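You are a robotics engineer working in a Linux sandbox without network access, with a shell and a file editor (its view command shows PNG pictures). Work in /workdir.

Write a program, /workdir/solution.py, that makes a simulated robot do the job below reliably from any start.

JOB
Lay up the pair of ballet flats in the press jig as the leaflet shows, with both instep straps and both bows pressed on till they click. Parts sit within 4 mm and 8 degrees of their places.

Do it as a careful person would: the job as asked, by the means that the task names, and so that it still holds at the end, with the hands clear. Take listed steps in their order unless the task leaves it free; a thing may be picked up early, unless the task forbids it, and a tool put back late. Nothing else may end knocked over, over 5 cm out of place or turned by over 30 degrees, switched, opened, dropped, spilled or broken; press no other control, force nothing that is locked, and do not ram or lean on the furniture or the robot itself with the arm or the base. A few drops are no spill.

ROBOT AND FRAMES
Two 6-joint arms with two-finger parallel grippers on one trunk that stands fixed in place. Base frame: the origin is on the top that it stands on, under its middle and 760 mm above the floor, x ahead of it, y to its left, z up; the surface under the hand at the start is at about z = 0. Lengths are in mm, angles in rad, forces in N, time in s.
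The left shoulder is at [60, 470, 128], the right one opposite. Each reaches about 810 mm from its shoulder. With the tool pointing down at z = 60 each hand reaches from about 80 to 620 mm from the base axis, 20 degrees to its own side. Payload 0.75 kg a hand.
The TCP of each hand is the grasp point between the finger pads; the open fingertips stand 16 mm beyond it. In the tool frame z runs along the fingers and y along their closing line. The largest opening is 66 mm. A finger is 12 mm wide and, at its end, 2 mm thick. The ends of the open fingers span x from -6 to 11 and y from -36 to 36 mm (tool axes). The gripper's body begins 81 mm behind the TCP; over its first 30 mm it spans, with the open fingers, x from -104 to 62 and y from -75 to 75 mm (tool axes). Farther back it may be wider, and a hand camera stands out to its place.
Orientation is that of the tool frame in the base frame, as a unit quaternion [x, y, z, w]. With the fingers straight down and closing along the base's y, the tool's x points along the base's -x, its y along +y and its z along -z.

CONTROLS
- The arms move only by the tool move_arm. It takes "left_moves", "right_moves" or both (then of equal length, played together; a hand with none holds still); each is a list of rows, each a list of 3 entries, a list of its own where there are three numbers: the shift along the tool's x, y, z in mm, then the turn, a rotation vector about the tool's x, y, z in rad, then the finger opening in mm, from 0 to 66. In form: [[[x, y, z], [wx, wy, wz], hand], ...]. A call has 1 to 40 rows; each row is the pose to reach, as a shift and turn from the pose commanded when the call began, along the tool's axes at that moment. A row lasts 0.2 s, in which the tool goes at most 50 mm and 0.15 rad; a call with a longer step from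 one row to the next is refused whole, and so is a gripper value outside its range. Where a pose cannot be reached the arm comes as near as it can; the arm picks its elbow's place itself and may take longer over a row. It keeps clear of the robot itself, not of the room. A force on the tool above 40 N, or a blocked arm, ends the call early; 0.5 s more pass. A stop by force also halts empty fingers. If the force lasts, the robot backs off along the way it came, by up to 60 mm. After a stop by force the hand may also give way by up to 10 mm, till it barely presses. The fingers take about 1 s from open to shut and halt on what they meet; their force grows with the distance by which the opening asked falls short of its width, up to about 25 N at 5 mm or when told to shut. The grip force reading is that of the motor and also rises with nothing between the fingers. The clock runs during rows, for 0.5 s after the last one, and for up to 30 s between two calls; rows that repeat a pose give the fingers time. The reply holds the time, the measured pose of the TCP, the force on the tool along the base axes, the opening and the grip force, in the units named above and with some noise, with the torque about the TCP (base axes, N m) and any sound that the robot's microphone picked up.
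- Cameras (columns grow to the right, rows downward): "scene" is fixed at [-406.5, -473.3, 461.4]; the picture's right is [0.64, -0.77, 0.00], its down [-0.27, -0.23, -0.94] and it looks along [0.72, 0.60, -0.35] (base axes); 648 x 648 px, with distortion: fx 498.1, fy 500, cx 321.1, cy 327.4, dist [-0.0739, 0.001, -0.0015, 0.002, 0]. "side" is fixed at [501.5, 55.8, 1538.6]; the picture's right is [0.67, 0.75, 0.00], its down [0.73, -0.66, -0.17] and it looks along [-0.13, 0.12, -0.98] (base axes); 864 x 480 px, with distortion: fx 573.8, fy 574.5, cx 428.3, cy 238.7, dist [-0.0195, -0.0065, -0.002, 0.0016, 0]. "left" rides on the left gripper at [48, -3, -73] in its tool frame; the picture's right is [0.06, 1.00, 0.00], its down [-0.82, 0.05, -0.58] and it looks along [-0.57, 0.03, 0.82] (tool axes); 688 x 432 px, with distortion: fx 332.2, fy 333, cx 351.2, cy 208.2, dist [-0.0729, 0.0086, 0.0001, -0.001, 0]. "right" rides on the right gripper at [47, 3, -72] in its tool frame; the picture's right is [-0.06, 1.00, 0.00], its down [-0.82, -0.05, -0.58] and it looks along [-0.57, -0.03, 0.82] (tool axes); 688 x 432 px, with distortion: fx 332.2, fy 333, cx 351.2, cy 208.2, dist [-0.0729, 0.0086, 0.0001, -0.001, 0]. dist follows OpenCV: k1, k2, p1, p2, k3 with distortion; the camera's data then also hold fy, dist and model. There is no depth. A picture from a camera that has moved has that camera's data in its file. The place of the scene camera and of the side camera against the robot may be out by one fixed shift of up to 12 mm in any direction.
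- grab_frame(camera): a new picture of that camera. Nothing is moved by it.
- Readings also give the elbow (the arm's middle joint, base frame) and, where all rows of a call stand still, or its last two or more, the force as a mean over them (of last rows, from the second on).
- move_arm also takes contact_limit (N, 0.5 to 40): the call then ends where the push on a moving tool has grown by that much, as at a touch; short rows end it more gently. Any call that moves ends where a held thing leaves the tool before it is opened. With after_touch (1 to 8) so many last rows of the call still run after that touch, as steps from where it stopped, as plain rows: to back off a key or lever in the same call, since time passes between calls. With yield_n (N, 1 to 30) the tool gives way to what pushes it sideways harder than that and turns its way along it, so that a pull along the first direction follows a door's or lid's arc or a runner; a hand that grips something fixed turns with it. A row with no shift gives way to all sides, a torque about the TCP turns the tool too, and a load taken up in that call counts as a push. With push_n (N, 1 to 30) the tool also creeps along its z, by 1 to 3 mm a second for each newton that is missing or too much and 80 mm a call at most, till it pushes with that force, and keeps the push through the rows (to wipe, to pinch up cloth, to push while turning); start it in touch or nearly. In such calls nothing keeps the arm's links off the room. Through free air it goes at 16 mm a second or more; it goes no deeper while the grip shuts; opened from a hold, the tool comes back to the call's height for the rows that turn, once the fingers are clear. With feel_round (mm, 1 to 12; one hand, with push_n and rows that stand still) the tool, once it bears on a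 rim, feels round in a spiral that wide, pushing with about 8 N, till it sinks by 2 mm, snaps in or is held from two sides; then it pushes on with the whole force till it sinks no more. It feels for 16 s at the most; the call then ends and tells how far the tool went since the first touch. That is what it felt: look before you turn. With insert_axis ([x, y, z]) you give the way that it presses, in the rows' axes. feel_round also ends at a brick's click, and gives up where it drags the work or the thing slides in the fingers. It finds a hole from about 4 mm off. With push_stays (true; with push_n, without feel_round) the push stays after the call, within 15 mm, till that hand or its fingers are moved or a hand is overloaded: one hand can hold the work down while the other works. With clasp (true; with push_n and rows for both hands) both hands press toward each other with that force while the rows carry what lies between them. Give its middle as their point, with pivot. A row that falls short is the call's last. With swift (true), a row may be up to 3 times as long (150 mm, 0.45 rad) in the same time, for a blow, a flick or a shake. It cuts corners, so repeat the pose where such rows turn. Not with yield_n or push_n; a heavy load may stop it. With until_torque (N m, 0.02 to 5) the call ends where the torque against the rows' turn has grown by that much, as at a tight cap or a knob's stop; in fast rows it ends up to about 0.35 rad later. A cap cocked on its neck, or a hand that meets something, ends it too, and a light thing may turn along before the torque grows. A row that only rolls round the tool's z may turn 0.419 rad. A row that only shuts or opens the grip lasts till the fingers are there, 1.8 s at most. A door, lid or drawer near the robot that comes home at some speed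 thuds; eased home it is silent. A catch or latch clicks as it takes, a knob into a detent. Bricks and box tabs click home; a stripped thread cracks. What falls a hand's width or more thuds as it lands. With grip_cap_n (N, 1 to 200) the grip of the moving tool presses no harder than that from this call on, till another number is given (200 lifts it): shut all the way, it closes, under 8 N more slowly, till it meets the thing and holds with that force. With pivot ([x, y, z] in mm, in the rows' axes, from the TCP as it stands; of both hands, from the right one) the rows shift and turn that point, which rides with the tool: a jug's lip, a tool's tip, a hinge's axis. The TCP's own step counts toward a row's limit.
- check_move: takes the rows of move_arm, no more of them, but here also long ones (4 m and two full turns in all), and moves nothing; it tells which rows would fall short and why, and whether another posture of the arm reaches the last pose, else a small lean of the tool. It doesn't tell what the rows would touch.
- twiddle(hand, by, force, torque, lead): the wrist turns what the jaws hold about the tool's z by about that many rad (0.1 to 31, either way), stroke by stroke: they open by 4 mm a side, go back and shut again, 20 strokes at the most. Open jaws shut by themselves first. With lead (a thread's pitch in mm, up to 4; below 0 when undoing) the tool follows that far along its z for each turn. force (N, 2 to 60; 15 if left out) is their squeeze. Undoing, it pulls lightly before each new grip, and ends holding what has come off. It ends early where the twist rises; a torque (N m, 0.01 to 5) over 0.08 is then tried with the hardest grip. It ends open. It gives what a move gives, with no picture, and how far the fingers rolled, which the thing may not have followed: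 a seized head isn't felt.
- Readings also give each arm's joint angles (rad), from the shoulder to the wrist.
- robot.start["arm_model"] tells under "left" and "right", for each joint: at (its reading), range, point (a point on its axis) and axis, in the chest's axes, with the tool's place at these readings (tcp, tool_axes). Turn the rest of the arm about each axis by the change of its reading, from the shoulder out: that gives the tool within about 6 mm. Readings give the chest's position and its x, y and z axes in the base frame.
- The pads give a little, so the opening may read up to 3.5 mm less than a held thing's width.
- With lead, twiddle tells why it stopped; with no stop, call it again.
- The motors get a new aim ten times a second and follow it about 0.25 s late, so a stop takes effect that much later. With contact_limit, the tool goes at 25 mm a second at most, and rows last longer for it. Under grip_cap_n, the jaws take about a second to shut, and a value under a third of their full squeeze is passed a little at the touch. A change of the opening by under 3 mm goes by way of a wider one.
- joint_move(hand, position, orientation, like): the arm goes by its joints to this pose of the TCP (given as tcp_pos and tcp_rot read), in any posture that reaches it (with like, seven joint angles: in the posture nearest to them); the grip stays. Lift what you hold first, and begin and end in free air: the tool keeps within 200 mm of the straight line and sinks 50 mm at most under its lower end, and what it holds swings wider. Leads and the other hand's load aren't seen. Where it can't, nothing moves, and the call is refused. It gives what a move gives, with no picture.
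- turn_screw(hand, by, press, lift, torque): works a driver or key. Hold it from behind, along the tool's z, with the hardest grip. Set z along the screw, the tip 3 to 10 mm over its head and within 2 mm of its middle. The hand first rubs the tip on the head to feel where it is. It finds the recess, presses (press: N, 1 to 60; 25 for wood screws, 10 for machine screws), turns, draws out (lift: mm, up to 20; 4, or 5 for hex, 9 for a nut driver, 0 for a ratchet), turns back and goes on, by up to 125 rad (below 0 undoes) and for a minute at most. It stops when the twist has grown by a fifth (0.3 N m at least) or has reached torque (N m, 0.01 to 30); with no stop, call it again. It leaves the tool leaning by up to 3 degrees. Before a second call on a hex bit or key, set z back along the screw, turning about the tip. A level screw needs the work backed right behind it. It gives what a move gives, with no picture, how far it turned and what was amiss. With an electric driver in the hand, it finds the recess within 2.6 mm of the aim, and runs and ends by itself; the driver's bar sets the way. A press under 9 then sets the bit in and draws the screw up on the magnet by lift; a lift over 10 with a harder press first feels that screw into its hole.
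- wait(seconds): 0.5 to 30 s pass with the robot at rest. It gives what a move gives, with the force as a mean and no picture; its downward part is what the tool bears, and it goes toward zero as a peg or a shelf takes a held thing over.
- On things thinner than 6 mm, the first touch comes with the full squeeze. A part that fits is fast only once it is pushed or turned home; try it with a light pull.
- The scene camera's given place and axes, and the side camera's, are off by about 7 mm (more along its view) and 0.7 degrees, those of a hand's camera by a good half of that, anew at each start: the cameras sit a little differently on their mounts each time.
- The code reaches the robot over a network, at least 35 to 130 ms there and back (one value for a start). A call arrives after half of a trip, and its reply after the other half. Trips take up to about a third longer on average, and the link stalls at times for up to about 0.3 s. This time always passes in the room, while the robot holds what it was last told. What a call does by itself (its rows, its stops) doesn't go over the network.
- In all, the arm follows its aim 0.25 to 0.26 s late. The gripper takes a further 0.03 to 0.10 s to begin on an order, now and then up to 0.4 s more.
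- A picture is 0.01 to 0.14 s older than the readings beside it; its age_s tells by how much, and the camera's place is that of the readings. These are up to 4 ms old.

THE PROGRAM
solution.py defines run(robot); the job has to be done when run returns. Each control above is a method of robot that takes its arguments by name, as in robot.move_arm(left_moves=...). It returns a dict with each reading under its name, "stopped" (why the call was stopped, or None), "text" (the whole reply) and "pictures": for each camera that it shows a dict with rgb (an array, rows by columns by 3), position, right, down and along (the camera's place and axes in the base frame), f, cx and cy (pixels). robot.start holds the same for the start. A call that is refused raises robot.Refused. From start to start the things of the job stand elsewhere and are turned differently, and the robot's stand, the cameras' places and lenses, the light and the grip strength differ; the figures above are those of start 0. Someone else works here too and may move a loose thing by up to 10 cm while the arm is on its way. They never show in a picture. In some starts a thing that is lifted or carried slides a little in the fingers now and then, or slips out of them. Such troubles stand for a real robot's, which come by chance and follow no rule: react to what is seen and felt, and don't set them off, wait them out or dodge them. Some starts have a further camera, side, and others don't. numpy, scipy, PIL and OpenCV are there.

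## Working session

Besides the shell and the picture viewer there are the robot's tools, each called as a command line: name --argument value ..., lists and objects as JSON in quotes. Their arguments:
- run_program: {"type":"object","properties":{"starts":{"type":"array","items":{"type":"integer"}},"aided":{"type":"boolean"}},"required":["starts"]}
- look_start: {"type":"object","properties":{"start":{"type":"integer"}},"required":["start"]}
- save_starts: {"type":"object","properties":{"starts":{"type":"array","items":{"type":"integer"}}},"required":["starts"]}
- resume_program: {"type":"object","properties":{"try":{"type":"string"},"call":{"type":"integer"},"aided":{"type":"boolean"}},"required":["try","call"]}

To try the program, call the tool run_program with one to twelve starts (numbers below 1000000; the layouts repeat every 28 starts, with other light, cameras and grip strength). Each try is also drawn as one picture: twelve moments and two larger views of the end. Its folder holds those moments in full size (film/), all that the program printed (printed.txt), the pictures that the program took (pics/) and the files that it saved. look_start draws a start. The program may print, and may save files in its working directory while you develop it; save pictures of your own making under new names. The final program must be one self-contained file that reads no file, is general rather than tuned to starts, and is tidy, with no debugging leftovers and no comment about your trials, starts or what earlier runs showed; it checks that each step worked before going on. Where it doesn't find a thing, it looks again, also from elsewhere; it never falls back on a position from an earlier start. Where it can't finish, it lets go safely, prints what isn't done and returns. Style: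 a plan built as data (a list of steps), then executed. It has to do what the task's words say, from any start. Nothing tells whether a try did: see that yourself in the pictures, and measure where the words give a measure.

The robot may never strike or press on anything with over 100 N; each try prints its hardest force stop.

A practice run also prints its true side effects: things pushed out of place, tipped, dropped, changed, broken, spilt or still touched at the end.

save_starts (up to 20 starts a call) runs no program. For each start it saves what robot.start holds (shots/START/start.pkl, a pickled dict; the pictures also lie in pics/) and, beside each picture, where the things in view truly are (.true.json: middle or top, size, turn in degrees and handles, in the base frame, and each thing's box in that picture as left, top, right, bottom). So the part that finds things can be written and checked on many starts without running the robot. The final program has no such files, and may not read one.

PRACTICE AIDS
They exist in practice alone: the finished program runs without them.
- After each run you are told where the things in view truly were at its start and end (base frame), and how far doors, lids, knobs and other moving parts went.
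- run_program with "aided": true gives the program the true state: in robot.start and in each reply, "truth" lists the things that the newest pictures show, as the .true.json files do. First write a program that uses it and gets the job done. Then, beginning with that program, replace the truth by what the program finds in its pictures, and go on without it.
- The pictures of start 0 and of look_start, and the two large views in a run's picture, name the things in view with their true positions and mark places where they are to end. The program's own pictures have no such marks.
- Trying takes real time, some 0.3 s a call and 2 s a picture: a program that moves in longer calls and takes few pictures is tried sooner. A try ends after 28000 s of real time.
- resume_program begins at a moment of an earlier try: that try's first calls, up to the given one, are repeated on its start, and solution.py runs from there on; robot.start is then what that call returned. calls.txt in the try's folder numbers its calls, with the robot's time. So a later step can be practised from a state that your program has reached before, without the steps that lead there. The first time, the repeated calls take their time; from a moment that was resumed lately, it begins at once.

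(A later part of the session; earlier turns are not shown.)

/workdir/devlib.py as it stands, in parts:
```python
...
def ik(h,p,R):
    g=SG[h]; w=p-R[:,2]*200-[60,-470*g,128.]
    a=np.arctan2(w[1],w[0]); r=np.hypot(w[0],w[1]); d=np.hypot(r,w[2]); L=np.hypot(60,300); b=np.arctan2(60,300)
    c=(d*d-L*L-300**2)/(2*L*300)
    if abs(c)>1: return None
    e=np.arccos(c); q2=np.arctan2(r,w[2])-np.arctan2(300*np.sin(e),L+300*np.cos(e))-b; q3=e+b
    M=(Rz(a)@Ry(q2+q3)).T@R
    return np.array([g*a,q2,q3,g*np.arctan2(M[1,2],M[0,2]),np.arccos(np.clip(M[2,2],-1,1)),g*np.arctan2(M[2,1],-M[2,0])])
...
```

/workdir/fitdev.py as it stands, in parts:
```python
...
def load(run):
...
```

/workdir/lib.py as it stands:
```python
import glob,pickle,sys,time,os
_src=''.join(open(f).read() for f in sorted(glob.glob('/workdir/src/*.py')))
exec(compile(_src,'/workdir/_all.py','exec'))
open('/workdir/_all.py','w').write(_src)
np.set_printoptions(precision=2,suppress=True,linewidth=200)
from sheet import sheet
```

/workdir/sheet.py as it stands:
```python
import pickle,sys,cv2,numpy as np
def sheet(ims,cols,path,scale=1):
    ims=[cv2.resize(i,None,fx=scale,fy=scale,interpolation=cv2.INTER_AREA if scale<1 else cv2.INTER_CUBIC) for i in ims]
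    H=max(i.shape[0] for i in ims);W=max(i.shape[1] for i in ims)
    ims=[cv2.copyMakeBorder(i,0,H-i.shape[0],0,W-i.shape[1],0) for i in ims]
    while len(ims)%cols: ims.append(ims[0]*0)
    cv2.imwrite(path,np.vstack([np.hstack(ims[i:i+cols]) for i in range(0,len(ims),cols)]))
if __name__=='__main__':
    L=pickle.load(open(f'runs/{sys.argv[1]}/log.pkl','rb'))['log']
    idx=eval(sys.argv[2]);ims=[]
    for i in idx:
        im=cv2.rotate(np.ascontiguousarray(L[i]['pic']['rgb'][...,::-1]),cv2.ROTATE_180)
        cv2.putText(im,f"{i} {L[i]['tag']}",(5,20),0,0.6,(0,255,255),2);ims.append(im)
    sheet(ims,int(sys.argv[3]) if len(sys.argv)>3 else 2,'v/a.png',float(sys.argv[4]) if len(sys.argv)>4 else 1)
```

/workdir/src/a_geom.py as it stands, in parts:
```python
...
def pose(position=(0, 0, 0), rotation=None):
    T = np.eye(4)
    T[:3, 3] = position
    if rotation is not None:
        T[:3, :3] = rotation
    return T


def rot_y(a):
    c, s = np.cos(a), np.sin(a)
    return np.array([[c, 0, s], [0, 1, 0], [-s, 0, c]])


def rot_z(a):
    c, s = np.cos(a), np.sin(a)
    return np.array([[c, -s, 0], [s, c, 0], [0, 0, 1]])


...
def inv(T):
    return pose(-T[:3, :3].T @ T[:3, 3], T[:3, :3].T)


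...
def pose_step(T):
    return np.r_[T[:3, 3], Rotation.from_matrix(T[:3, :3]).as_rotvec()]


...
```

```bash
cd /workdir && python3 -c "
from lib import *
import devlib as dl
L=pickle.load(open('runs/005_start27/log.pkl','rb'))
print(len(L['moves']))
for h,p,qt,r,kind in L['moves'][:130]:
    qc=dl.ik(h,p,Rotation.from_quat(qt).as_matrix());qm=np.array(r[h+'_joint angles'])[dl.JI]
    qt_=dl.ik(h,np.array(r[h+'_tcp_pos']),Rotation.from_quat(r[h+'_tcp_rot']).as_matrix())
    print('%.1f'%r['clock'],kind[:2],(qc*1000).round().astype(int),'c-m',((qc-qm)*1000).round().astype(int),r[h+'_wrist_force'])
print(L['moves'][3][3])
"
```

```text
79
1.6 jm [ 284 -359 1863    0 1638  284] c-m [ -4 -15   1   0  -3  -2] [5.5, 2.4, 4.0]
2.7 jm [1022  538 1250    0 1353 1022] c-m [  1 -10  -1  -3  -8   6] [-2.5, 2.4, 0.5]
3.9 wa [1022  538 1250    0 1353 1022] c-m [  1 -12  -1  -3  -8   4] [-2.2, 2.9, 1.6]
6.5 wa [1022  538 1250    0 1353 1022] c-m [  1 -12  -1  -3  -8   4] [-2.8, 2.5, 1.6]
7.5 go [1022  538 1250    0 1353 1022] c-m [  1 -12  -1  -3  -8   4] [-1.8, 3.0, 0.3]
8.3 go [1026  542 1246    4 1357 1026] c-m [ 3 -8 -5  1 -3  3] [-1.4, 1.7, 1.9]
9.2 go [1030  546 1242    8 1361 1030] c-m [ 2 -9 -9  5  5  4] [-3.9, 6.2, 0.1]
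10.0 go [1034  550 1238   12 1365 1034] c-m [  6  -7 -13   0   7   6] [-2.0, 2.2, 1.5]
10.8 go [1038  554 1234   16 1369 1038] c-m [  1  -8 -16   4   6   3] [-5.1, 8.8, 0.1]
11.7 go [1042  558 1230   20 1373 1042] c-m [  4 -13  -9   1  -1   5] [-5.0, 9.1, -0.6]
12.5 go [1046  562 1226   24 1377 1046] c-m [  2  -9 -13   5   3   6] [-5.4, 8.5, -0.7]
13.3 go [1050  566 1222   28 1381 1050] c-m [  5  -6 -17   0   7   3] [-4.0, 7.1, 0.0]
14.2 go [1046  562 1226   24 1377 1046] c-m [  1 -10 -11  -4   2  -1] [-5.2, 8.8, -1.2]
15.1 go [1042  558 1230   20 1373 1042] c-m [ -2 -14  -7  -1  -6  -5] [-2.1, 4.0, -0.7]
16.0 go [1038  554 1234   16 1369 1038] c-m [ -2 -18  -2   0  -8  -4] [-0.1, 1.0, 0.9]
16.8 go [1034  550 1238   12 1365 1034] c-m [ -3 -22  -6   0   2  -4] [5.4, -7.8, 1.0]
17.6 go [1030  546 1242    8 1361 1030] c-m [ -1 -26  -4  -4   0  -5] [4.6, -8.2, 0.9]
18.4 go [1026  542 1246    4 1357 1026] c-m [ -2 -30   0  -3  -1   1] [5.5, -8.6, 0.7]
19.3 go [1022  538 1250    0 1353 1022] c-m [ -4 -34  -1  -3  -1  -1] [6.4, -11.2, -0.8]
20.1 go [1018  534 1254   -4 1349 1018] c-m [ -1 -37  -3  -7  -5   0] [7.2, -11.7, 0.4]
20.9 go [1014  530 1258   -8 1345 1014] c-m [ -2 -34  -7  -6   1   0] [6.7, -11.7, -0.2]
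21.8 go [1010  526 1262  -12 1341 1010] c-m [ -2 -34  -7  -7   2  -1] [6.4, -11.8, -0.2]
22.6 go [1006  522 1266  -16 1337 1006] c-m [  1 -33  -6  -7   0   1] [8.0, -11.2, -0.4]
23.4 go [1002  518 1270  -20 1333 1002] c-m [  0 -34  -4  -4   1   0] [7.4, -11.0, -1.5]
24.3 go [ 998  514 1274  -24 1329  998] c-m [  0 -38  -2  -7  -1  -2] [2.7, -5.7, -2.4]
25.1 go [ 994  510 1278  -28 1325  994] c-m [  1 -38   0  -9  -3  -1] [7.3, -11.0, -0.5]
25.9 go [ 998  514 1274  -24 1329  998] c-m [  5 -32  -7  -3   4   1] [6.3, -9.6, 1.4]
26.8 go [1002  518 1270  -20 1333 1002] c-m [  5 -28  -8  -1  -2   4] [-1.9, 3.9, -2.7]
27.6 go [1006  522 1266  -16 1337 1006] c-m [  2 -23 -10   3   0   1] [-0.1, 3.2, -2.1]
28.4 go [1010  526 1262  -12 1341 1010] c-m [  5 -19 -14  -2   1   1] [-2.0, 4.8, -4.2]
29.3 go [1014  530 1258   -8 1345 1014] c-m [  5 -15 -18   1   5   5] [-3.2, 4.7, -2.2]
30.1 go [1018  534 1254   -4 1349 1018] c-m [  2 -11 -20   5   9   2] [-3.5, 5.1, -2.1]
31.0 go [1022  538 1250    0 1353 1022] c-m [  4  -8 -14   0   2   6] [-6.0, 9.2, -1.5]
33.6 wa [1022  538 1250    0 1353 1022] c-m [  3  -8 -12   0   2   6] [-5.6, 7.6, -0.9]
34.5 jm [1022  524 1207    0 1411 1022] c-m [  3 -24  -9   0   3   6] [-2.3, 4.4, -3.1]
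36.1 wa [1022  524 1207    0 1411 1022] c-m [  3 -24  -8   0   1   6] [-2.3, 3.9, -3.7]
37.0 jm [1022  525 1211    0 1405 1022] c-m [  3 -23  -4   0  -5   6] [2.8, -3.7, 0.5]
38.6 wa [1022  525 1211    0 1405 1022] c-m [  3 -21  -4   0  -5   6] [2.6, -4.1, 0.9]
39.5 jm [1022  538 1250    0 1353 1022] c-m [  3 -10   4   0  -7   6] [1.0, -1.3, 3.1]
41.1 wa [1022  538 1250    0 1353 1022] c-m [  3 -10   2   0  -7   6] [0.1, -1.3, 2.9]
43.0 jm [ 616  -99 2164    0 1076  616] c-m [ -4 -26   3  -2  -4   0] [5.3, -3.7, 0.1]
44.1 wa [ 616  -99 2164    0 1076  616] c-m [ -4 -22   0  -2  -3   2] [5.6, -5.3, -0.8]
46.7 wa [ 616  -99 2164    0 1076  616] c-m [ -2 -22   0  -2  -3   2] [5.5, -4.1, -1.3]
47.7 go [ 616  -99 2164    0 1076  616] c-m [ -2 -20  -2  -2  -3   2] [4.8, -3.6, -1.4]
48.5 go [ 620  -95 2160    4 1080  620] c-m [  0 -16  -6   2   1   4] [4.2, -2.0, -1.0]
49.4 go [ 624  -91 2156    8 1084  624] c-m [  3 -12 -10  -1   4   1] [-1.1, 0.4, -2.7]
50.2 go [ 628  -87 2152   12 1088  628] c-m [  0  -8 -14   3   6  -2] [0.6, -0.1, -1.7]
51.0 go [ 632  -83 2148   16 1092  632] c-m [ -2  -6 -13   4   3  -2] [-5.3, 3.1, -2.5]
51.8 go [ 636  -79 2144   20 1096  636] c-m [ -3  -2 -15   8   3  -3] [-4.6, 4.0, -1.2]
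52.8 go [ 640  -75 2140   24 1100  640] c-m [ -1  -5 -12   1   0  -1] [-4.5, 3.1, -2.0]
53.6 go [ 644  -71 2136   28 1104  644] c-m [  2  -3 -14   5   3  -2] [-3.1, 3.8, -0.8]
54.5 go [ 640  -75 2140   24 1100  640] c-m [ -2  -7 -10   0  -1  -6] [-5.2, 4.0, -0.9]
55.3 go [ 636  -79 2144   20 1096  636] c-m [ -1 -11  -6  -4  -4  -3] [-0.3, -2.0, 0.6]
56.1 go [ 632  -83 2148   16 1092  632] c-m [ -5 -15  -2   0  -2  -3] [6.1, -2.7, 0.7]
57.0 go [ 628  -87 2152   12 1088  628] c-m [ -4 -19   0  -4  -5   0] [4.2, -2.6, 1.5]
57.8 go [ 624  -91 2156    8 1084  624] c-m [ -6 -23  -1  -2  -3  -4] [5.8, -3.5, -1.6]
58.6 go [ 620  -95 2160    4 1080  620] c-m [ -5 -20  -4  -5   1  -7] [5.7, -4.8, 0.2]
59.4 go [ 616  -99 2164    0 1076  616] c-m [ -5 -20  -2  -2  -1  -2] [5.7, -4.2, 0.1]
60.2 go [ 612 -103 2168   -4 1072  612] c-m [ -1 -24   2  -6  -5   1] [5.6, -4.3, -0.3]
61.1 go [ 608 -107 2172   -8 1068  608] c-m [ -1 -20  -3  -5   0   1] [5.3, -4.6, -0.6]
61.9 go [ 604 -111 2176  -12 1064  604] c-m [ -5 -20   0   0  -4  -3] [5.4, -4.6, -0.7]
62.8 go [ 600 -115 2180  -16 1060  600] c-m [ -4 -16  -5  -2  -1  -6] [6.0, -4.1, -0.4]
63.6 go [ 596 -119 2184  -20 1056  596] c-m [ -1 -20  -3  -6  -3  -3] [5.3, -4.5, 0.1]
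64.4 go [ 592 -123 2188  -24 1052  592] c-m [  0 -22   1  -5  -7   4] [6.1, -5.2, -0.9]
65.3 go [ 588 -127 2192  -28 1048  588] c-m [  2 -19  -4  -7  -1   3] [5.9, -4.2, -0.6]
66.1 go [ 592 -123 2188  -24 1052  592] c-m [  4 -15  -8   0   3   4] [3.5, -1.1, -2.7]
67.0 go [ 596 -119 2184  -20 1056  596] c-m [  6 -11 -12  -3   4   8] [-2.5, 1.6, -2.3]
67.8 go [ 600 -115 2180  -16 1060  600] c-m [  5  -7 -16   0   8  10] [-1.4, 2.4, -2.8]
68.7 go [ 604 -111 2176  -12 1064  604] c-m [  4  -8 -11   2   1   2] [-3.7, 2.1, -2.2]
69.5 go [ 608 -107 2172   -8 1068  608] c-m [ -3  -4 -15   6   5  -3] [-3.8, 3.5, -0.9]
70.3 go [ 612 -103 2168   -4 1072  612] c-m [ -1  -4 -15   6   4   1] [-4.6, 2.9, -1.7]
71.2 go [ 616  -99 2164    0 1076  616] c-m [  0  -6 -12   7   4  -5] [-5.0, 3.0, -1.5]
73.8 wa [ 616  -99 2164    0 1076  616] c-m [  0  -6 -12   2   4  -4] [-2.9, 1.9, 0.2]
74.8 jm [ 616 -130 2124    0 1147  616] c-m [  0 -18 -16   2   7   0] [0.1, -0.7, -4.3]
76.3 wa [ 616 -130 2124    0 1147  616] c-m [  0 -18 -14   2   6   0] [0.5, -0.8, -4.7]
77.2 jm [ 616 -127 2128    0 1140  616] c-m [  0 -14 -10   2  -1   0] [0.6, -1.4, -1.2]
78.8 wa [ 616 -127 2128    0 1140  616] c-m [  0 -14 -10   2  -1   0] [1.1, -1.9, -1.7]
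79.7 jm [ 616  -99 2164    0 1076  616] c-m [ 0 -3  0  2 -3  0] [0.3, -0.5, 3.5]
81.3 wa [ 616  -99 2164    0 1076  616] c-m [ 0 -3 -4  2  1  0] [1.2, -0.6, 3.6]
{'stopped': None, 'text': 'clock: 6.5\nleft_tcp_pos: [318.0, 46.9, 84.5]\nleft_tcp_rot: [0.002, 1.0, 0.008, -0.006]\nleft_wrist_force: [-2.8, 2.5, 1.6]\nleft_mean force: [-2.0, 3.49, 1.22]\nleft_moment: [0.17, 0.07, -0.02]\nleft_gripper_width: 66.1\nleft_gripper_force: 0.1\nleft_joint angles: [1.021, 0.55, 0.0, 1.251, 0.003, 1.361, 1.018]\nleft_elbow: [169.7, 294.0, 352.2]\nright_tcp_pos: [300.4, -399.1, 245.9]\nright_tcp_rot: [-0.001, 1.0, -0.003, -0.008]\nright_wrist_force: [4.3, 0.5, 2.0]\nright_mean force: [4.59, 2.07, 2.58]\nright_moment: [0.01, 0.12, -0.03]\nright_gripper_width: 66.1\nright_gripper_force: 0.0\nright_joint angles: [0.288, -0.346, 0.0, 1.866, 0.0, 1.639, 0.284]\nright_elbow: [15.8, -481.9, 432.1]\nchest position: [-0.0, 0.1, 128.0]\nchest axes: [[1.0, 0.0, 0.0], [0.0, 1.0, 0.0], [0.0, 0.0, 1.0]]', 'clock': 6.5, 'left_tcp_pos': [318.0, 46.9, 84.5], 'left_tcp_rot': [0.002, 1.0, 0.008, -0.006], 'left_wrist_force': [-2.8, 2.5, 1.6], 'left_mean force': [-2.0, 3.49, 1.22], 'left_moment': [0.17, 0.07, -0.02], 'left_gripper_width': 66.1, 'left_gripper_force': 0.1, 'left_joint angles': [1.021, 0.55, 0.0, 1.251, 0.003, 1.361, 1.018], 'left_elbow': [169.7, 294.0, 352.2], 'right_tcp_pos': [300.4, -399.1, 245.9], 'right_tcp_rot': [-0.001, 1.0, -0.003, -0.008], 'right_wrist_force': [4.3, 0.5, 2.0], 'right_mean force': [4.59, 2.07, 2.58], 'right_moment': [0.01, 0.12, -0.03], 'right_gripper_width': 66.1, 'right_gripper_force': 0.0, 'right_joint angles': [0.288, -0.346, 0.0, 1.866, 0.0, 1.639, 0.284], 'right_elbow': [15.8, -481.9, 432.1], 'chest position': [-0.0, 0.1, 128.0], 'chest axes': [[1.0, 0.0, 0.0],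 [0.0, 1.0, 0.0], [0.0, 0.0, 1.0]]}
```

```bash
cd /workdir && cat shots/0/pics/000_left.json; echo; cat > src/d_kinematics.py <<'EOF'


# ---------------------------------------------------------------- the arms' geometry

HANDS = ("left", "right")
SIDE = {"left": 1, "right": -1}
UPPER_ARM = np.array([59.55, 0.0, 300.0])
FOREARM, WRIST_TO_TCP = 300.0, 199.75
JOINT_LOW = np.array([-3.0, -1.75, 0.42, -2.9, 0.3, -2.95])
JOINT_HIGH = np.array([3.0, 1.17, 2.85, 2.9, 2.14, 2.95])
TOOL_DOWN = np.diag([-1.0, 1.0, -1.0])


def shoulder(hand):
    return np.array([60.0, 470.0 * SIDE[hand], 128.0])


def linkage(hand, q):
    """The tool's pose, and a point on each joint's axis with that axis."""
    sign = -SIDE[hand]
    waist = rot_z(sign * q[0])
    upper = waist @ rot_y(q[1])
    fore = upper @ rot_y(q[2])
    rolled = fore @ rot_z(sign * q[3])
    bent = rolled @ rot_y(q[4])
    base = shoulder(hand)
    elbow = base + upper @ UPPER_ARM
    wrist = elbow + fore[:, 2] * FOREARM
    axes = np.array([sign * waist[:, 2], waist[:, 1], waist[:, 1], sign * fore[:, 2], rolled[:, 1], sign * bent[:, 2]])
    tool = pose(wrist + bent[:, 2] * WRIST_TO_TCP, bent @ rot_z(sign * q[5]))
    return tool, np.array([base, base, elbow, wrist, wrist, wrist]), axes


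def forward(hand, q):
    return linkage(hand, q)[0]


def jacobian(hand, q):
    """The tool's step, in its own frame, for a turn of each joint."""
    tool, points, axes = linkage(hand, q)
    R = tool[:3, :3]
    return np.vstack([(np.cross(axes, tool[:3, 3] - points) @ R).T, (axes @ R).T])


def inverse(hand, T):
    """The joint angles, elbow up, for a pose of the tool; None where it lies too far."""
    sign = -SIDE[hand]
    wrist = T[:3, 3] - T[:3, 2] * WRIST_TO_TCP - shoulder(hand)
    bearing, out = np.arctan2(wrist[1], wrist[0]), np.hypot(wrist[0], wrist[1])
    length, crank = np.linalg.norm(UPPER_ARM), np.arctan2(UPPER_ARM[0], UPPER_ARM[2])
    cosine = (wrist @ wrist - length ** 2 - FOREARM ** 2) / (2 * length * FOREARM)
    if abs(cosine) > 1:
        return None
    bend = np.arccos(cosine)
    lift = np.arctan2(out, wrist[2]) - np.arctan2(FOREARM * np.sin(bend), length + FOREARM * cosine) - crank
    M = (rot_z(bearing) @ rot_y(lift + bend + crank)).T @ T[:3, :3]
    return np.array([sign * bearing, lift, bend + crank, sign * np.arctan2(M[1, 2], M[0, 2]),
                     np.arccos(np.clip(M[2, 2], -1, 1)), sign * np.arctan2(M[2, 1], -M[2, 0])])


def joint_room(q):
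    """The least angle by which the joints stay inside their ranges."""
    return -1.0 if q is None else min((q - JOINT_LOW).min(), (JOINT_HIGH - q).min())
EOF
cat > exp_common.py <<'EOF'

import pickle
np.set_printoptions(precision=1,suppress=True,linewidth=200)
class X:
    def __init__(s,robot,h):
        s.robot=robot;s.h=h;s.r=robot.start;s.cmd=s.q();s.w=66;s.log=[];s.pics=[]
    def q(s): return np.delete(np.array(s.r[s.h+'_joint angles']),2)
    def note(s,tag,qs=None):
        s.log.append(dict(tag=tag,cmd=s.cmd.copy(),q=s.q(),rows=qs,r={k:v for k,v in s.r.items() if k not in('pictures',)}))
        extra=[l for l in s.r['text'].split('\n') if not l.startswith(('left_','right_','chest','clock'))]
        if extra or s.r['stopped']: print(tag,s.r['stopped'],extra)
    def jm(s,T):
        q=inverse(s.h,T)
        s.r=s.robot.joint_move(hand=s.h,position=T[:3,3].tolist(),orientation=Rotation.from_matrix(T[:3,:3]).as_quat().tolist(),like=np.insert(q,2,0).tolist());s.cmd=q;s.note('jm')
    def send(s,qs,tag='',w=None,**kw):
        if w is not None: s.w=w
        Ti=inv(forward(s.h,s.cmd));st=[pose_step(Ti@forward(s.h,q)) for q in qs]
        s.r=s.robot.move_arm(**{s.h+'_moves':[[a[:3].tolist(),a[3:].tolist(),float(s.w)] for a in st]},**kw);s.cmd=qs[-1].copy();s.note(tag,qs)
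    def wait(s,t,tag='wait'): s.r=s.robot.wait(seconds=t);s.note(tag)
    def look(s,tag=''):
        r=s.robot.grab_frame(camera=s.h);s.pics.append(dict(cam=s.h,tag=tag,pic=r['pictures'][s.h],truth=r.get('truth'),read={k:v for k,v in s.r.items() if k not in('pictures','truth')}))
def down(x,y,z,yaw=0,tilt=0): return pose((x,y,z),rot_z(yaw)@rot_y(-tilt)@TOOL_DOWN)
EOF
cat > exp1.py <<'EOF'
def run(robot):
    rng=np.random.default_rng(0)
    A=X(robot,'left');B=X(robot,'right')
    A.look('rest');B.look('rest')
    B.jm(down(280,-400,200))
    A.jm(down(250,300,220))
    for a in (A,B):
        for w in (66,50,35,20,8,0,66):
            a.send([a.cmd],'w',w=w);a.look('w%d'%w)
    A.jm(down(300,52,90));q0=A.cmd.copy()
    u=np.array([1,-1.5,-1,1,1,1])/1000
    S={'a':[30,30,0],'b':[15,15,0],'c':[30,30,20,10,0],'d':[30,30,12,5,2,0],'e':[20,20,-14,-14,10,10,-7,-7,5,5,-3,-3,1.5,1.5,0],'f':[20,-17,14,-12,10,-8,6.5,-5,4,-3,2,-1,0],'g':[25,25,20,16,12,8,4,0]}
    for k,prof in S.items():
        for i in range(10):
            q=q0+rng.uniform(-3,3,6)/1000
            A.send([q+u*p for p in prof],k)
            if i<3: A.wait(0.6,k+'w')
    pickle.dump(dict(log=A.pics+B.pics,moves=A.log+B.log,start=robot.start),open('log.pkl','wb'))
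EOF
cat src/a_geom.py src/d_kinematics.py exp_common.py exp1.py > solution.py
```

```text
{"position": [266.2, 273.7, 361.1], "right": [-0.0593, 0.9982, 0.0096], "down": [0.8222, 0.0434, 0.5676], "along": [0.5661, 0.0415, -0.8233], "f": 332.2, "cx": 351.2, "cy": 208.2, "fy": 333.0, "dist": [-0.0729, 0.0086, 0.0001, -0.001, 0], "model": "radial", "age_s": 0.08}
```

run_program --starts '[27,26]' --aided true

```text
start 27: the program ran to its end; ended at 200 s after 124 calls; force stops 0; side effects: none; picture: runs/007_start27/film.png
truly, at the start (base frame, mm): low heel middle [453.0, 272.0, 7.0], turned 170.0 degrees; left cup sole middle [299.0, 212.0, 7.0], turned 85.0 degrees; steel shank middle [365.0, 423.0, 17.0], turned -85.0 degrees; forefoot cushion middle [292.0, 417.0, 17.0], turned -85.0 degrees; left insole middle [307.0, 338.0, 17.0], turned -85.0 degrees; gel heel pad middle [230.0, 411.0, 18.0], turned -85.0 degrees; left pink upper middle [163.0, 47.0, 22.0], turned 170.0 degrees; low heel middle [496.0, -281.0, 7.0], turned -5.0 degrees; right cup sole middle [280.0, -240.0, 7.0], turned -82.0 degrees; steel shank middle [228.0, -435.0, 17.0], turned -86.0 degrees; forefoot cushion middle [301.0, -429.0, 17.0], turned -86.0 degrees; right insole middle [277.0, -351.0, 17.0], turned -86.0 degrees; gel heel pad middle [363.0, -424.0, 18.0], turned -86.0 degrees; right pink upper middle [137.0, -139.0, 22.0], turned -88.0 degrees; instep strap middle [517.0, 380.0, 15.0], turned 74.0 degrees; white bow middle [581.0, 301.0, 5.0], turned -107.0 degrees
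truly, at the end (base frame, mm): low heel middle [453.0, 272.0, 7.0], turned 170.0 degrees; left cup sole middle [299.0, 212.0, 7.0], turned 85.0 degrees; steel shank middle [365.0, 423.0, 17.0], turned -85.0 degrees; forefoot cushion middle [292.0, 417.0, 17.0], turned -85.0 degrees; left insole middle [307.0, 338.0, 17.0], turned -85.0 degrees; gel heel pad middle [230.0, 411.0, 18.0], turned -85.0 degrees; left pink upper middle [163.0, 47.0, 22.0], turned 170.0 degrees; low heel middle [496.0, -281.0, 7.0], turned -5.0 degrees; right cup sole middle [280.0, -240.0, 7.0], turned -82.0 degrees; steel shank middle [228.0, -435.0, 17.0], turned -86.0 degrees; forefoot cushion middle [301.0, -429.0, 17.0], turned -86.0 degrees; right insole middle [277.0, -351.0, 17.0], turned -86.0 degrees; gel heel pad middle [363.0, -424.0, 18.0], turned -86.0 degrees; right pink upper middle [137.0, -139.0, 22.0], turned -88.0 degrees; instep strap middle [517.0, 380.0, 15.0], turned 74.0 degrees; white bow middle [581.0, 301.0, 5.0], turned -107.0 degrees
ints allow a turn about the tool's z of: [4.014, -1.92]"]
d None ["left joints allow a turn about the tool's z of: [4.014, -1.92]"]
d None ["left joints allow a turn about the tool's z of: [4.014, -1.92]"]
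d None ["left joints allow a turn about the tool's z of: [4.014, -1.92]"]
e None ["left joints allow a turn about the tool's z of: [4.014, -1.92]"]
e None ["left joints allow a turn about the tool's z of: [4.014, -1.92]"]
e None ["left joints allow a turn about the tool's z of: [4.014, -1.92]"]
e None ["left joints allow a turn about the tool's z of: [4.014, -1.92]"]
e None ["left joints allow a turn about the tool's z of: [4.014, -1.92]"]
e None ["left joints allow a turn about the tool's z of: [4.014, -1.92]"]
e None ["left joints allow a turn about the tool's z of: [4.014, -1.92]"]
e None ["left joints allow a turn about the tool's z of: [4.014, -1.92]"]
e None ["left joints allow a turn about the tool's z of: [4.014, -1.92]"]
e None ["left joints allow a turn about the tool's z of: [4.014, -1.92]"]
f None ["left joints allow a turn about the tool's z of: [4.014, -1.92]"]
f None ["left joints allow a turn about the tool's z of: [4.014, -1.92]"]
f None ["left joints allow a turn about the tool's z of: [4.014, -1.92]"]
f None ["left joints allow a turn about the tool's z of: [4.014, -1.92]"]
f None ["left joints allow a turn about the tool's z of: [4.014, -1.92]"]
f None ["left joints allow a turn about the tool's z of: [4.014, -1.92]"]
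f None ["left joints allow a turn about the tool's z of: [4.014, -1.92]"]
f None ["left joints allow a turn about the tool's z of: [4.014, -1.92]"]
f None ["left joints allow a turn about the tool's z of: [4.014, -1.92]"]
f None ["left joints allow a turn about the tool's z of: [4.014, -1.92]"]
g None ["left joints allow a turn about the tool's z of: [4.014, -1.92]"]
g None ["left joints allow a turn about the tool's z of: [4.014, -1.92]"]
g None ["left joints allow a turn about the tool's z of: [4.014, -1.92]"]
g None ["left joints allow a turn about the tool's z of: [4.014, -1.92]"]
g None ["left joints allow a turn about the tool's z of: [4.014, -1.92]"]
g None ["left joints allow a turn about the tool's z of: [4.014, -1.92]"]
g None ["left joints allow a turn about the tool's z of: [4.014, -1.92]"]
g None ["left joints allow a turn about the tool's z of: [4.014, -1.92]"]
g None ["left joints allow a turn about the tool's z of: [4.014, -1.92]"]
g None ["left joints allow a turn about the tool's z of: [4.014, -1.92]"]

start 26: the program ran to its end; ended at 193 s after 124 calls; force stops 0; side effects: none; picture: runs/007_start26/film.png
truly, at the start (base frame, mm): low heel middle [237.0, 540.0, 7.0], turned 138.0 degrees; left cup sole middle [319.0, 264.0, 7.0], turned -90.0 degrees; steel shank middle [381.0, 430.0, 17.0], turned -94.0 degrees; forefoot cushion middle [308.0, 434.0, 17.0], turned -94.0 degrees; left insole middle [311.0, 354.0, 17.0], turned -94.0 degrees; gel heel pad middle [246.0, 438.0, 18.0], turned -94.0 degrees; left pink upper middle [264.0, 168.0, 22.0], turned -85.0 degrees; low heel middle [519.0, -355.0, 7.0], turned 153.0 degrees; right cup sole middle [122.0, -83.0, 7.0], turned -3.0 degrees; steel shank middle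 [244.0, -411.0, 17.0], turned -89.0 degrees; forefoot cushion middle [317.0, -410.0, 17.0], turned -89.0 degrees; right insole middle [299.0, -330.0, 17.0], turned -89.0 degrees; gel heel pad middle [379.0, -409.0, 18.0], turned -89.0 degrees; right pink upper middle [330.0, -162.0, 22.0], turned -91.0 degrees; instep strap middle [635.0, 409.0, 15.0], turned 50.0 degrees; white bow middle [451.0, 423.0, 5.0], turned -74.0 degrees
truly, at the end (base frame, mm): low heel middle [237.0, 540.0, 7.0], turned 138.0 degrees; left cup sole middle [319.0, 264.0, 7.0], turned -90.0 degrees; steel shank middle [381.0, 430.0, 17.0], turned -94.0 degrees; forefoot cushion middle [308.0, 434.0, 17.0], turned -94.0 degrees; left insole middle [311.0, 354.0, 17.0], turned -94.0 degrees; gel heel pad middle [246.0, 438.0, 18.0], turned -94.0 degrees; left pink upper middle [264.0, 168.0, 22.0], turned -85.0 degrees; low heel middle [519.0, -355.0, 7.0], turned 153.0 degrees; right cup sole middle [122.0, -83.0, 7.0], turned -3.0 degrees; steel shank middle [244.0, -411.0, 17.0], turned -89.0 degrees; forefoot cushion middle [317.0, -410.0, 17.0], turned -89.0 degrees; right insole middle [299.0, -330.0, 17.0], turned -89.0 degrees; gel heel pad middle [379.0, -409.0, 18.0], turned -89.0 degrees; right pink upper middle [330.0, -162.0, 22.0], turned -91.0 degrees; instep strap middle [635.0, 409.0, 15.0], turned 50.0 degrees; white bow middle [451.0, 423.0, 5.0], turned -74.0 degrees
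ints allow a turn about the tool's z of: [4.014, -1.92]"]
d None ["left joints allow a turn about the tool's z of: [4.014, -1.92]"]
d None ["left joints allow a turn about the tool's z of: [4.014, -1.92]"]
d None ["left joints allow a turn about the tool's z of: [4.014, -1.92]"]
e None ["left joints allow a turn about the tool's z of: [4.014, -1.92]"]
e None ["left joints allow a turn about the tool's z of: [4.014, -1.92]"]
e None ["left joints allow a turn about the tool's z of: [4.014, -1.92]"]
e None ["left joints allow a turn about the tool's z of: [4.014, -1.92]"]
e None ["left joints allow a turn about the tool's z of: [4.014, -1.92]"]
e None ["left joints allow a turn about the tool's z of: [4.014, -1.92]"]
e None ["left joints allow a turn about the tool's z of: [4.014, -1.92]"]
e None ["left joints allow a turn about the tool's z of: [4.014, -1.92]"]
e None ["left joints allow a turn about the tool's z of: [4.014, -1.92]"]
e None ["left joints allow a turn about the tool's z of: [4.014, -1.92]"]
f None ["left joints allow a turn about the tool's z of: [4.014, -1.92]"]
f None ["left joints allow a turn about the tool's z of: [4.014, -1.92]"]
f None ["left joints allow a turn about the tool's z of: [4.014, -1.92]"]
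f None ["left joints allow a turn about the tool's z of: [4.014, -1.92]"]
f None ["left joints allow a turn about the tool's z of: [4.014, -1.92]"]
f None ["left joints allow a turn about the tool's z of: [4.014, -1.92]"]
f None ["left joints allow a turn about the tool's z of: [4.014, -1.92]"]
f None ["left joints allow a turn about the tool's z of: [4.014, -1.92]"]
f None ["left joints allow a turn about the tool's z of: [4.014, -1.92]"]
f None ["left joints allow a turn about the tool's z of: [4.014, -1.92]"]
g None ["left joints allow a turn about the tool's z of: [4.014, -1.92]"]
g None ["left joints allow a turn about the tool's z of: [4.014, -1.92]"]
g None ["left joints allow a turn about the tool's z of: [4.014, -1.92]"]
g None ["left joints allow a turn about the tool's z of: [4.014, -1.92]"]
g None ["left joints allow a turn about the tool's z of: [4.014, -1.92]"]
g None ["left joints allow a turn about the tool's z of: [4.014, -1.92]"]
g None ["left joints allow a turn about the tool's z of: [4.014, -1.92]"]
g None ["left joints allow a turn about the tool's z of: [4.014, -1.92]"]
g None ["left joints allow a turn about the tool's z of: [4.014, -1.92]"]
g None ["left joints allow a turn about the tool's z of: [4.014, -1.92]"]
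```

```bash
cd /workdir; ls -la --time-style=full-iso runs/ runs/00[78]*/ | head -50
```

```text
runs/:
total 32
drwxr-xr-x 8 agent agent 4096 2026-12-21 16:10:30.307284421 +0000 .
drwxr-xr-x 8 agent agent 4096 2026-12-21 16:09:40.175282774 +0000 ..
drwxr-xr-x 4 agent agent 4096 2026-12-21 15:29:48.811204208 +0000 003_start0
drwxr-xr-x 4 agent agent 4096 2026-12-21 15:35:40.995215779 +0000 004_start0
drwxr-xr-x 4 agent agent 4096 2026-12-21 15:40:07.999224551 +0000 005_start27
drwxr-xr-x 4 agent agent 4096 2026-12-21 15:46:23.747236896 +0000 006_start27
drwxr-xr-x 4 agent agent 4096 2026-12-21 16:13:54.931291144 +0000 007_start26
drwxr-xr-x 4 agent agent 4096 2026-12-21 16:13:57.899291242 +0000 007_start27

runs/007_start26/:
total 19604
drwxr-xr-x 4 agent agent     4096 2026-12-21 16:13:54.931291144 +0000 .
drwxr-xr-x 8 agent agent     4096 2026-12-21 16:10:30.307284421 +0000 ..
-rw-r--r-- 1 agent agent     2347 1970-01-01 00:00:00.000000000 +0000 calls.txt
drwxr-xr-x 2 agent agent     4096 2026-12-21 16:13:54.891291143 +0000 film
-rw-r--r-- 1 agent agent   906232 1970-01-01 00:00:00.000000000 +0000 film.png
-rw-r--r-- 1 agent agent 19126141 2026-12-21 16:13:44.323290796 +0000 log.pkl
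drwxr-xr-x 2 agent agent     4096 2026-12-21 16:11:11.468350259 +0000 pics
-rw-r--r-- 1 agent agent     6237 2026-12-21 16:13:44.287290794 +0000 printed.txt
-rw-r--r-- 1 agent agent     6417 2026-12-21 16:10:30.315946487 +0000 solution.py

runs/007_start27/:
total 19600
drwxr-xr-x 4 agent agent     4096 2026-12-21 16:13:57.899291242 +0000 .
drwxr-xr-x 8 agent agent     4096 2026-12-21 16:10:30.307284421 +0000 ..
-rw-r--r-- 1 agent agent     2351 1970-01-01 00:00:00.000000000 +0000 calls.txt
drwxr-xr-x 2 agent agent     4096 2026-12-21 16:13:57.871291241 +0000 film
-rw-r--r-- 1 agent agent   904096 1970-01-01 00:00:00.000000000 +0000 film.png
-rw-r--r-- 1 agent agent 19125821 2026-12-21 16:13:46.571290869 +0000 log.pkl
drwxr-xr-x 2 agent agent     4096 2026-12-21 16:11:09.465732366 +0000 pics
-rw-r--r-- 1 agent agent     6237 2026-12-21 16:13:46.545572696 +0000 printed.txt
-rw-r--r-- 1 agent agent     6417 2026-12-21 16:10:29.158445751 +0000 solution.py
```

```bash
cd /workdir && sed -i "s/if not l.startswith(('left_','right_','chest','clock'))/if not l.startswith(('left_','right_','chest','clock','left joints','right joints'))/" exp_common.py && cat > an1.py <<'EOF'
from lib import *
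np.set_printoptions(precision=1)
for run in sys.argv[1:]:
    L=pickle.load(open(f'runs/{run}/log.pkl','rb'))['moves']
    for k in sorted({m['tag'] for m in L}-{'jm','w'}):
        M=[m for m in L if m['tag']==k]
        e=np.array([(m['q']-m['cmd'])*1000 for m in M]);c=np.array([forward('left',m['q'])@[0,0,14,1]-forward('left',m['cmd'])@[0,0,14,1] for m in M])[:,:3]
        print(k.ljust(3),'mean',e.mean(0),'sd',e.std(0),'| tip mean',c.mean(0),'sd',c.std(0))
    print('creep',np.array([(b['q']-a['q'])*1000 for a,b in zip(L,L[1:]) if b['tag'].endswith('w') and len(b['tag'])==2]).round().astype(int).T)
    print('fk check',np.std([forward('left',m['q'])[:3,3]-m['r']['left_tcp_pos'] for m in L[:100]],0),np.mean([forward('left',m['q'])[:3,3]-m['r']['left_tcp_pos'] for m in L[:100]],0))
    for k in 'ac':
      print(k,np.array([(m['q']-m['cmd'])*1000 for m in L if m['tag']==k]).T)
EOF
python3 an1.py 007_start27 007_start26
```

```text
a   mean [-1.4  2.   4.3  3.6  3.4 -0.1] sd [1.9 3.5 4.9 2.  2.9 3.2] | tip mean [-1.1  1.8 -2.2] sd [0.8 0.9 0.4]
aw  mean [-1.1  3.3  7.   2.4  1.8 -1.2] sd [1.6 0.6 2.6 1.5 2.3 3.7] | tip mean [-1.2  2.3 -3.6] sd [0.4 0.2 0.5]
b   mean [1.3 7.4 3.5 4.6 2.5 2.3] sd [1.6 1.7 2.6 2.6 1.4 2.2] | tip mean [-2.3  0.9 -4.6] sd [0.6 0.7 1. ]
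bw  mean [1.3 7.9 4.  2.4 2.7 3.6] sd [2.4 1.2 1.6 1.7 0.9 1.7] | tip mean [-2.1  1.3 -4.9] sd [0.6 0.6 0.9]
c   mean [ 0.7  3.8  5.9  5.3  0.8 -0.2] sd [1.7 2.9 4.8 1.5 4.  3. ] | tip mean [-2.3  1.1 -3.5] sd [0.9 0.7 0.6]
cw  mean [ 1.3  4.   6.5  3.8  2.1 -1.1] sd [1.3 1.2 4.8 1.6 3.7 1.8] | tip mean [-2.5  1.5 -3.8] sd [0.3 0.9 0.9]
d   mean [0.9 4.  4.5 4.8 0.7 0.9] sd [1.3 2.6 3.7 1.5 2.8 1.6] | tip mean [-2.1  0.7 -3.2] sd [0.5 0.4 0.3]
dw  mean [ 0.2  4.2  6.2  5.7 -0.1  0.5] sd [0.8 2.8 3.  1.6 2.5 0.8] | tip mean [-2.1  1.1 -3.8] sd [0.4 0.2 0.5]
e   mean [ 0.5 19.7  9.3  1.  -1.1 -1.1] sd [1.5 4.1 3.2 1.4 1.9 2.3] | tip mean [ -2.2   3.  -12.1] sd [0.6 0.6 1.6]
ew  mean [-0.3 20.4  7.2  0.5 -0.4 -3.3] sd [1.2 2.6 1.2 0.4 2.2 1. ] | tip mean [ -1.6   2.8 -11.9] sd [0.5 0.5 1.5]
f   mean [ 0.2 16.3  9.7  1.8 -1.1 -1.6] sd [1.5 2.6 3.4 1.3 1.7 1.9] | tip mean [ -2.2   2.9 -10.6] sd [0.7 0.9 1.3]
fw  mean [ 0.  15.4  8.   2.3 -0.8 -2.6] sd [0.9 1.8 0.7 1.5 1.3 1.9] | tip mean [-1.9  2.4 -9.7] sd [0.6 0.2 0.7]
g   mean [1.5 6.2 2.2 4.7 2.1 1.9] sd [1.  1.7 2.2 1.2 2.3 1.8] | tip mean [-2.2  0.4 -3.6] sd [0.3 0.6 0.6]
gw  mean [1.1 7.7 3.7 4.2 2.5 1.9] sd [0.6 1.  1.2 0.4 0.9 1.4] | tip mean [-2.2  1.1 -4.8] sd [0.3 0.1 0.4]
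creep [[ 0  0  0  0  0  0  0  0  0  0  0  0  0  0  0  0  0  0  0  0  0]
 [ 3  0  4  5  2  0  0  0  2  0  0  0  0  0 -2  0  0  0  2  2  0]
 [ 2  2  2  0  1  0  0  0  2  2  0  2  0  2  0  0  0  1  0  0  0]
 [-5  0  0 -4  0  0 -5  0 -2  0  0  0  0  0  0  0  0  0  0  0  0]
 [-1  0 -2  2  0  0 -2  0  0  0  0  0  0 -2  0  0  0  0  0  0  0]
 [-2  0 -2  0 -2 -1  0  0  0  0  0  0  0  0  0  0  0  0 -2  0  0]]
fk check [0.3 0.3 0.3] [-0.   0.  -0.1]
a [[ 0.6 -3.2 -0.7  0.6 -1.3 -3.7 -2.5  1.8 -2.1 -3.6]
 [ 1.1  3.4 -1.5  1.2  1.4 -1.6 -2.6  5.7  9.7  2.8]
 [ 3.7  2.7  8.5  5.7  4.9 10.1 11.3 -1.4 -5.8  3.2]
 [ 5.9  4.4  1.9  4.3  0.1  3.7  3.9  2.7  1.6  7.2]
 [ 3.9  3.9  0.6 -0.3  3.6  0.6  2.3  9.4  7.5  2.4]
 [ 5.9 -4.6 -0.8 -1.5  3.5  2.5 -3.5  0.7  0.1 -2.9]]
c [[ 2.3  2.1 -0.4 -3.3  2.   0.3  1.7  2.5  0.1  0.1]
 [ 5.1  4.4  0.4  1.5  5.3  5.5 -0.   4.9  0.7  9.9]
 [ 4.1  2.2 11.2  7.6  0.7  3.4 14.7  5.3 10.9 -1.1]
 [ 6.6  4.3  7.5  6.4  5.1  6.1  4.6  6.1  4.   2.2]
 [ 2.2  7.2 -1.2 -1.3  6.3  4.1 -6.5  0.1 -3.1  0.2]
 [-1.   1.1 -3.4 -5.5  2.4 -3.8  1.8  4.2  1.3  0.9]]
a   mean [-0.1  6.9 -3.9  5.2  5.2  2.6] sd [4.3 2.9 4.7 2.1 5.1 5.2] | tip mean [-1.1 -0.2 -2.2] sd [1.6 1.5 1.2]
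aw  mean [ 5.2 10.7 -5.7  6.1  4.8  6.8] sd [2.3 3.4 5.5 0.9 2.2 2.1] | tip mean [-3.2 -1.9 -3.5] sd [0.4 1.4 0. ]
b   mean [-1.   8.3  0.7  4.8  2.7 -0.1] sd [2.6 3.7 2.  2.8 2.7 3.4] | tip mean [-1.   0.8 -4.2] sd [1.1 0.9 1.4]
bw  mean [-4.   4.2  3.3  5.4  5.  -4.4] sd [1.5 0.2 0.3 3.2 1.4 2.8] | tip mean [-0.4  2.4 -3. ] sd [0.1 0.2 0.2]
c   mean [0.2 1.8 4.6 4.2 0.1 1. ] sd [2.2 3.2 6.4 1.7 3.4 3.4] | tip mean [-1.6  0.8 -2.2] sd [0.7 1.3 0.6]
cw  mean [ 0.7  3.   4.5  3.8 -1.2  1.2] sd [2.5 3.2 5.7 3.2 2.5 1.6] | tip mean [-1.6  0.5 -2.7] sd [0.9 1.5 0.5]
d   mean [1.2 4.5 4.7 4.1 0.8 1.2] sd [1.9 1.7 4.  2.7 3.3 3.4] | tip mean [-2.1  0.8 -3.5] sd [0.9 0.7 1.1]
dw  mean [0.5 4.9 0.9 4.7 2.6 2.8] sd [2.7 0.5 3.1 2.9 1.4 2.6] | tip mean [-1.6  0.3 -2.6] sd [1.4 0.2 0.7]
e   mean [-0.9 21.   6.3  2.1  0.1 -2.5] sd [1.9 5.3 4.9 1.6 2.6 2.5] | tip mean [ -1.5   2.7 -11.9] sd [1.  0.9 1.9]
ew  mean [-0.3 22.7  3.9  1.5  1.6 -0.3] sd [1.2 4.8 4.9 1.4 0.7 1.3] | tip mean [ -1.6   2.4 -12. ] sd [0.7 0.9 1.3]
f   mean [-0.8 15.7  7.5  1.  -0.3 -1.1] sd [1.6 1.  3.1 0.7 3.7 1.9] | tip mean [-1.3  2.7 -9.7] sd [0.8 0.6 0.8]
fw  mean [ 0.4 16.7  7.3  0.6  2.2 -1.3] sd [1.8 0.4 2.4 0.3 4.6 2.9] | tip mean [ -2.    3.  -10.1] sd [1.1 0.4 0.6]
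g   mean [ 1.6  2.5  4.8  3.4 -1.6  4.7] sd [1.3 3.  5.  1.7 3.  2.2] | tip mean [-1.9  0.3 -2.6] sd [0.7 0.7 0.5]
gw  mean [1.1 4.7 2.4 3.2 0.9 3.5] sd [1.5 3.  3.3 2.9 0.4 2.9] | tip mean [-1.6  0.4 -2.9] sd [0.9 0.9 0.5]
creep [[ 0  0  0  0  0  0  0  0  0  0  0  0  0  0  0  0  0  0  0  0 -2]
 [ 0  2  0  0  0  0  0  0  0  0  0  2  0 -2  0  0  0  0  0  0  0]
 [ 1  1  3  0  2  0  2  0  2  0  0  0  0  0  2  0  0  0  2  0  2]
 [-1  0  0 -1  0 -2 -2  0  0  0  0  0 -2  0  0  0  0  0  0 -1  0]
 [ 0 -2 -2  0 -1  0  0  0 -2  0  0 -2  0  3  0  0  0  0  0  0  0]
 [ 0 -3  0  0  0  0  0  0  0  0  0  0  0  2  0  0  0  0  0  0 -2]]
fk check [0.3 0.3 0.3] [-0. -0.  0.]
a [[  5.6   7.8   2.3  -1.4  -3.3  -1.7  -0.5  -1.2  -0.1  -8.6]
 [  9.1  13.4   7.5   3.2   5.4   7.4   7.4   7.7   2.7   4.8]
 [ -4.3 -14.3  -3.5   3.7  -2.1  -3.9  -2.7   0.6  -3.8  -8.8]
 [  5.9   6.4   6.9   5.3   2.1   5.7   2.9   6.7   1.6   8.2]
 [  2.9   9.9   5.6  -3.3   1.6   7.6   2.3   0.4  10.5  14.4]
 [  6.9  12.4   4.2  -1.5  -1.5   0.5   3.5   1.7   7.1  -6.9]]
c [[ 2.3 -2.9  2.6 -0.3 -2.  -1.7 -0.3  1.5  4.1 -0.9]
 [ 0.1  1.4  7.4  3.5  0.3 -5.5  3.   3.9  0.7  2.9]
 [ 9.1  5.2 -4.8  0.6 12.7 17.4  0.7 -0.7  3.9  1.9]
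 [ 1.6  4.3  7.5  2.4  5.1  6.1  4.6  4.1  2.   4.2]
 [-4.8  0.2  2.8  3.7 -3.7 -5.9  3.5  0.1  1.9  3.2]
 [ 3.  -0.9  1.6 -3.5  2.4  0.2 -4.2  0.2  8.3  2.9]]
```

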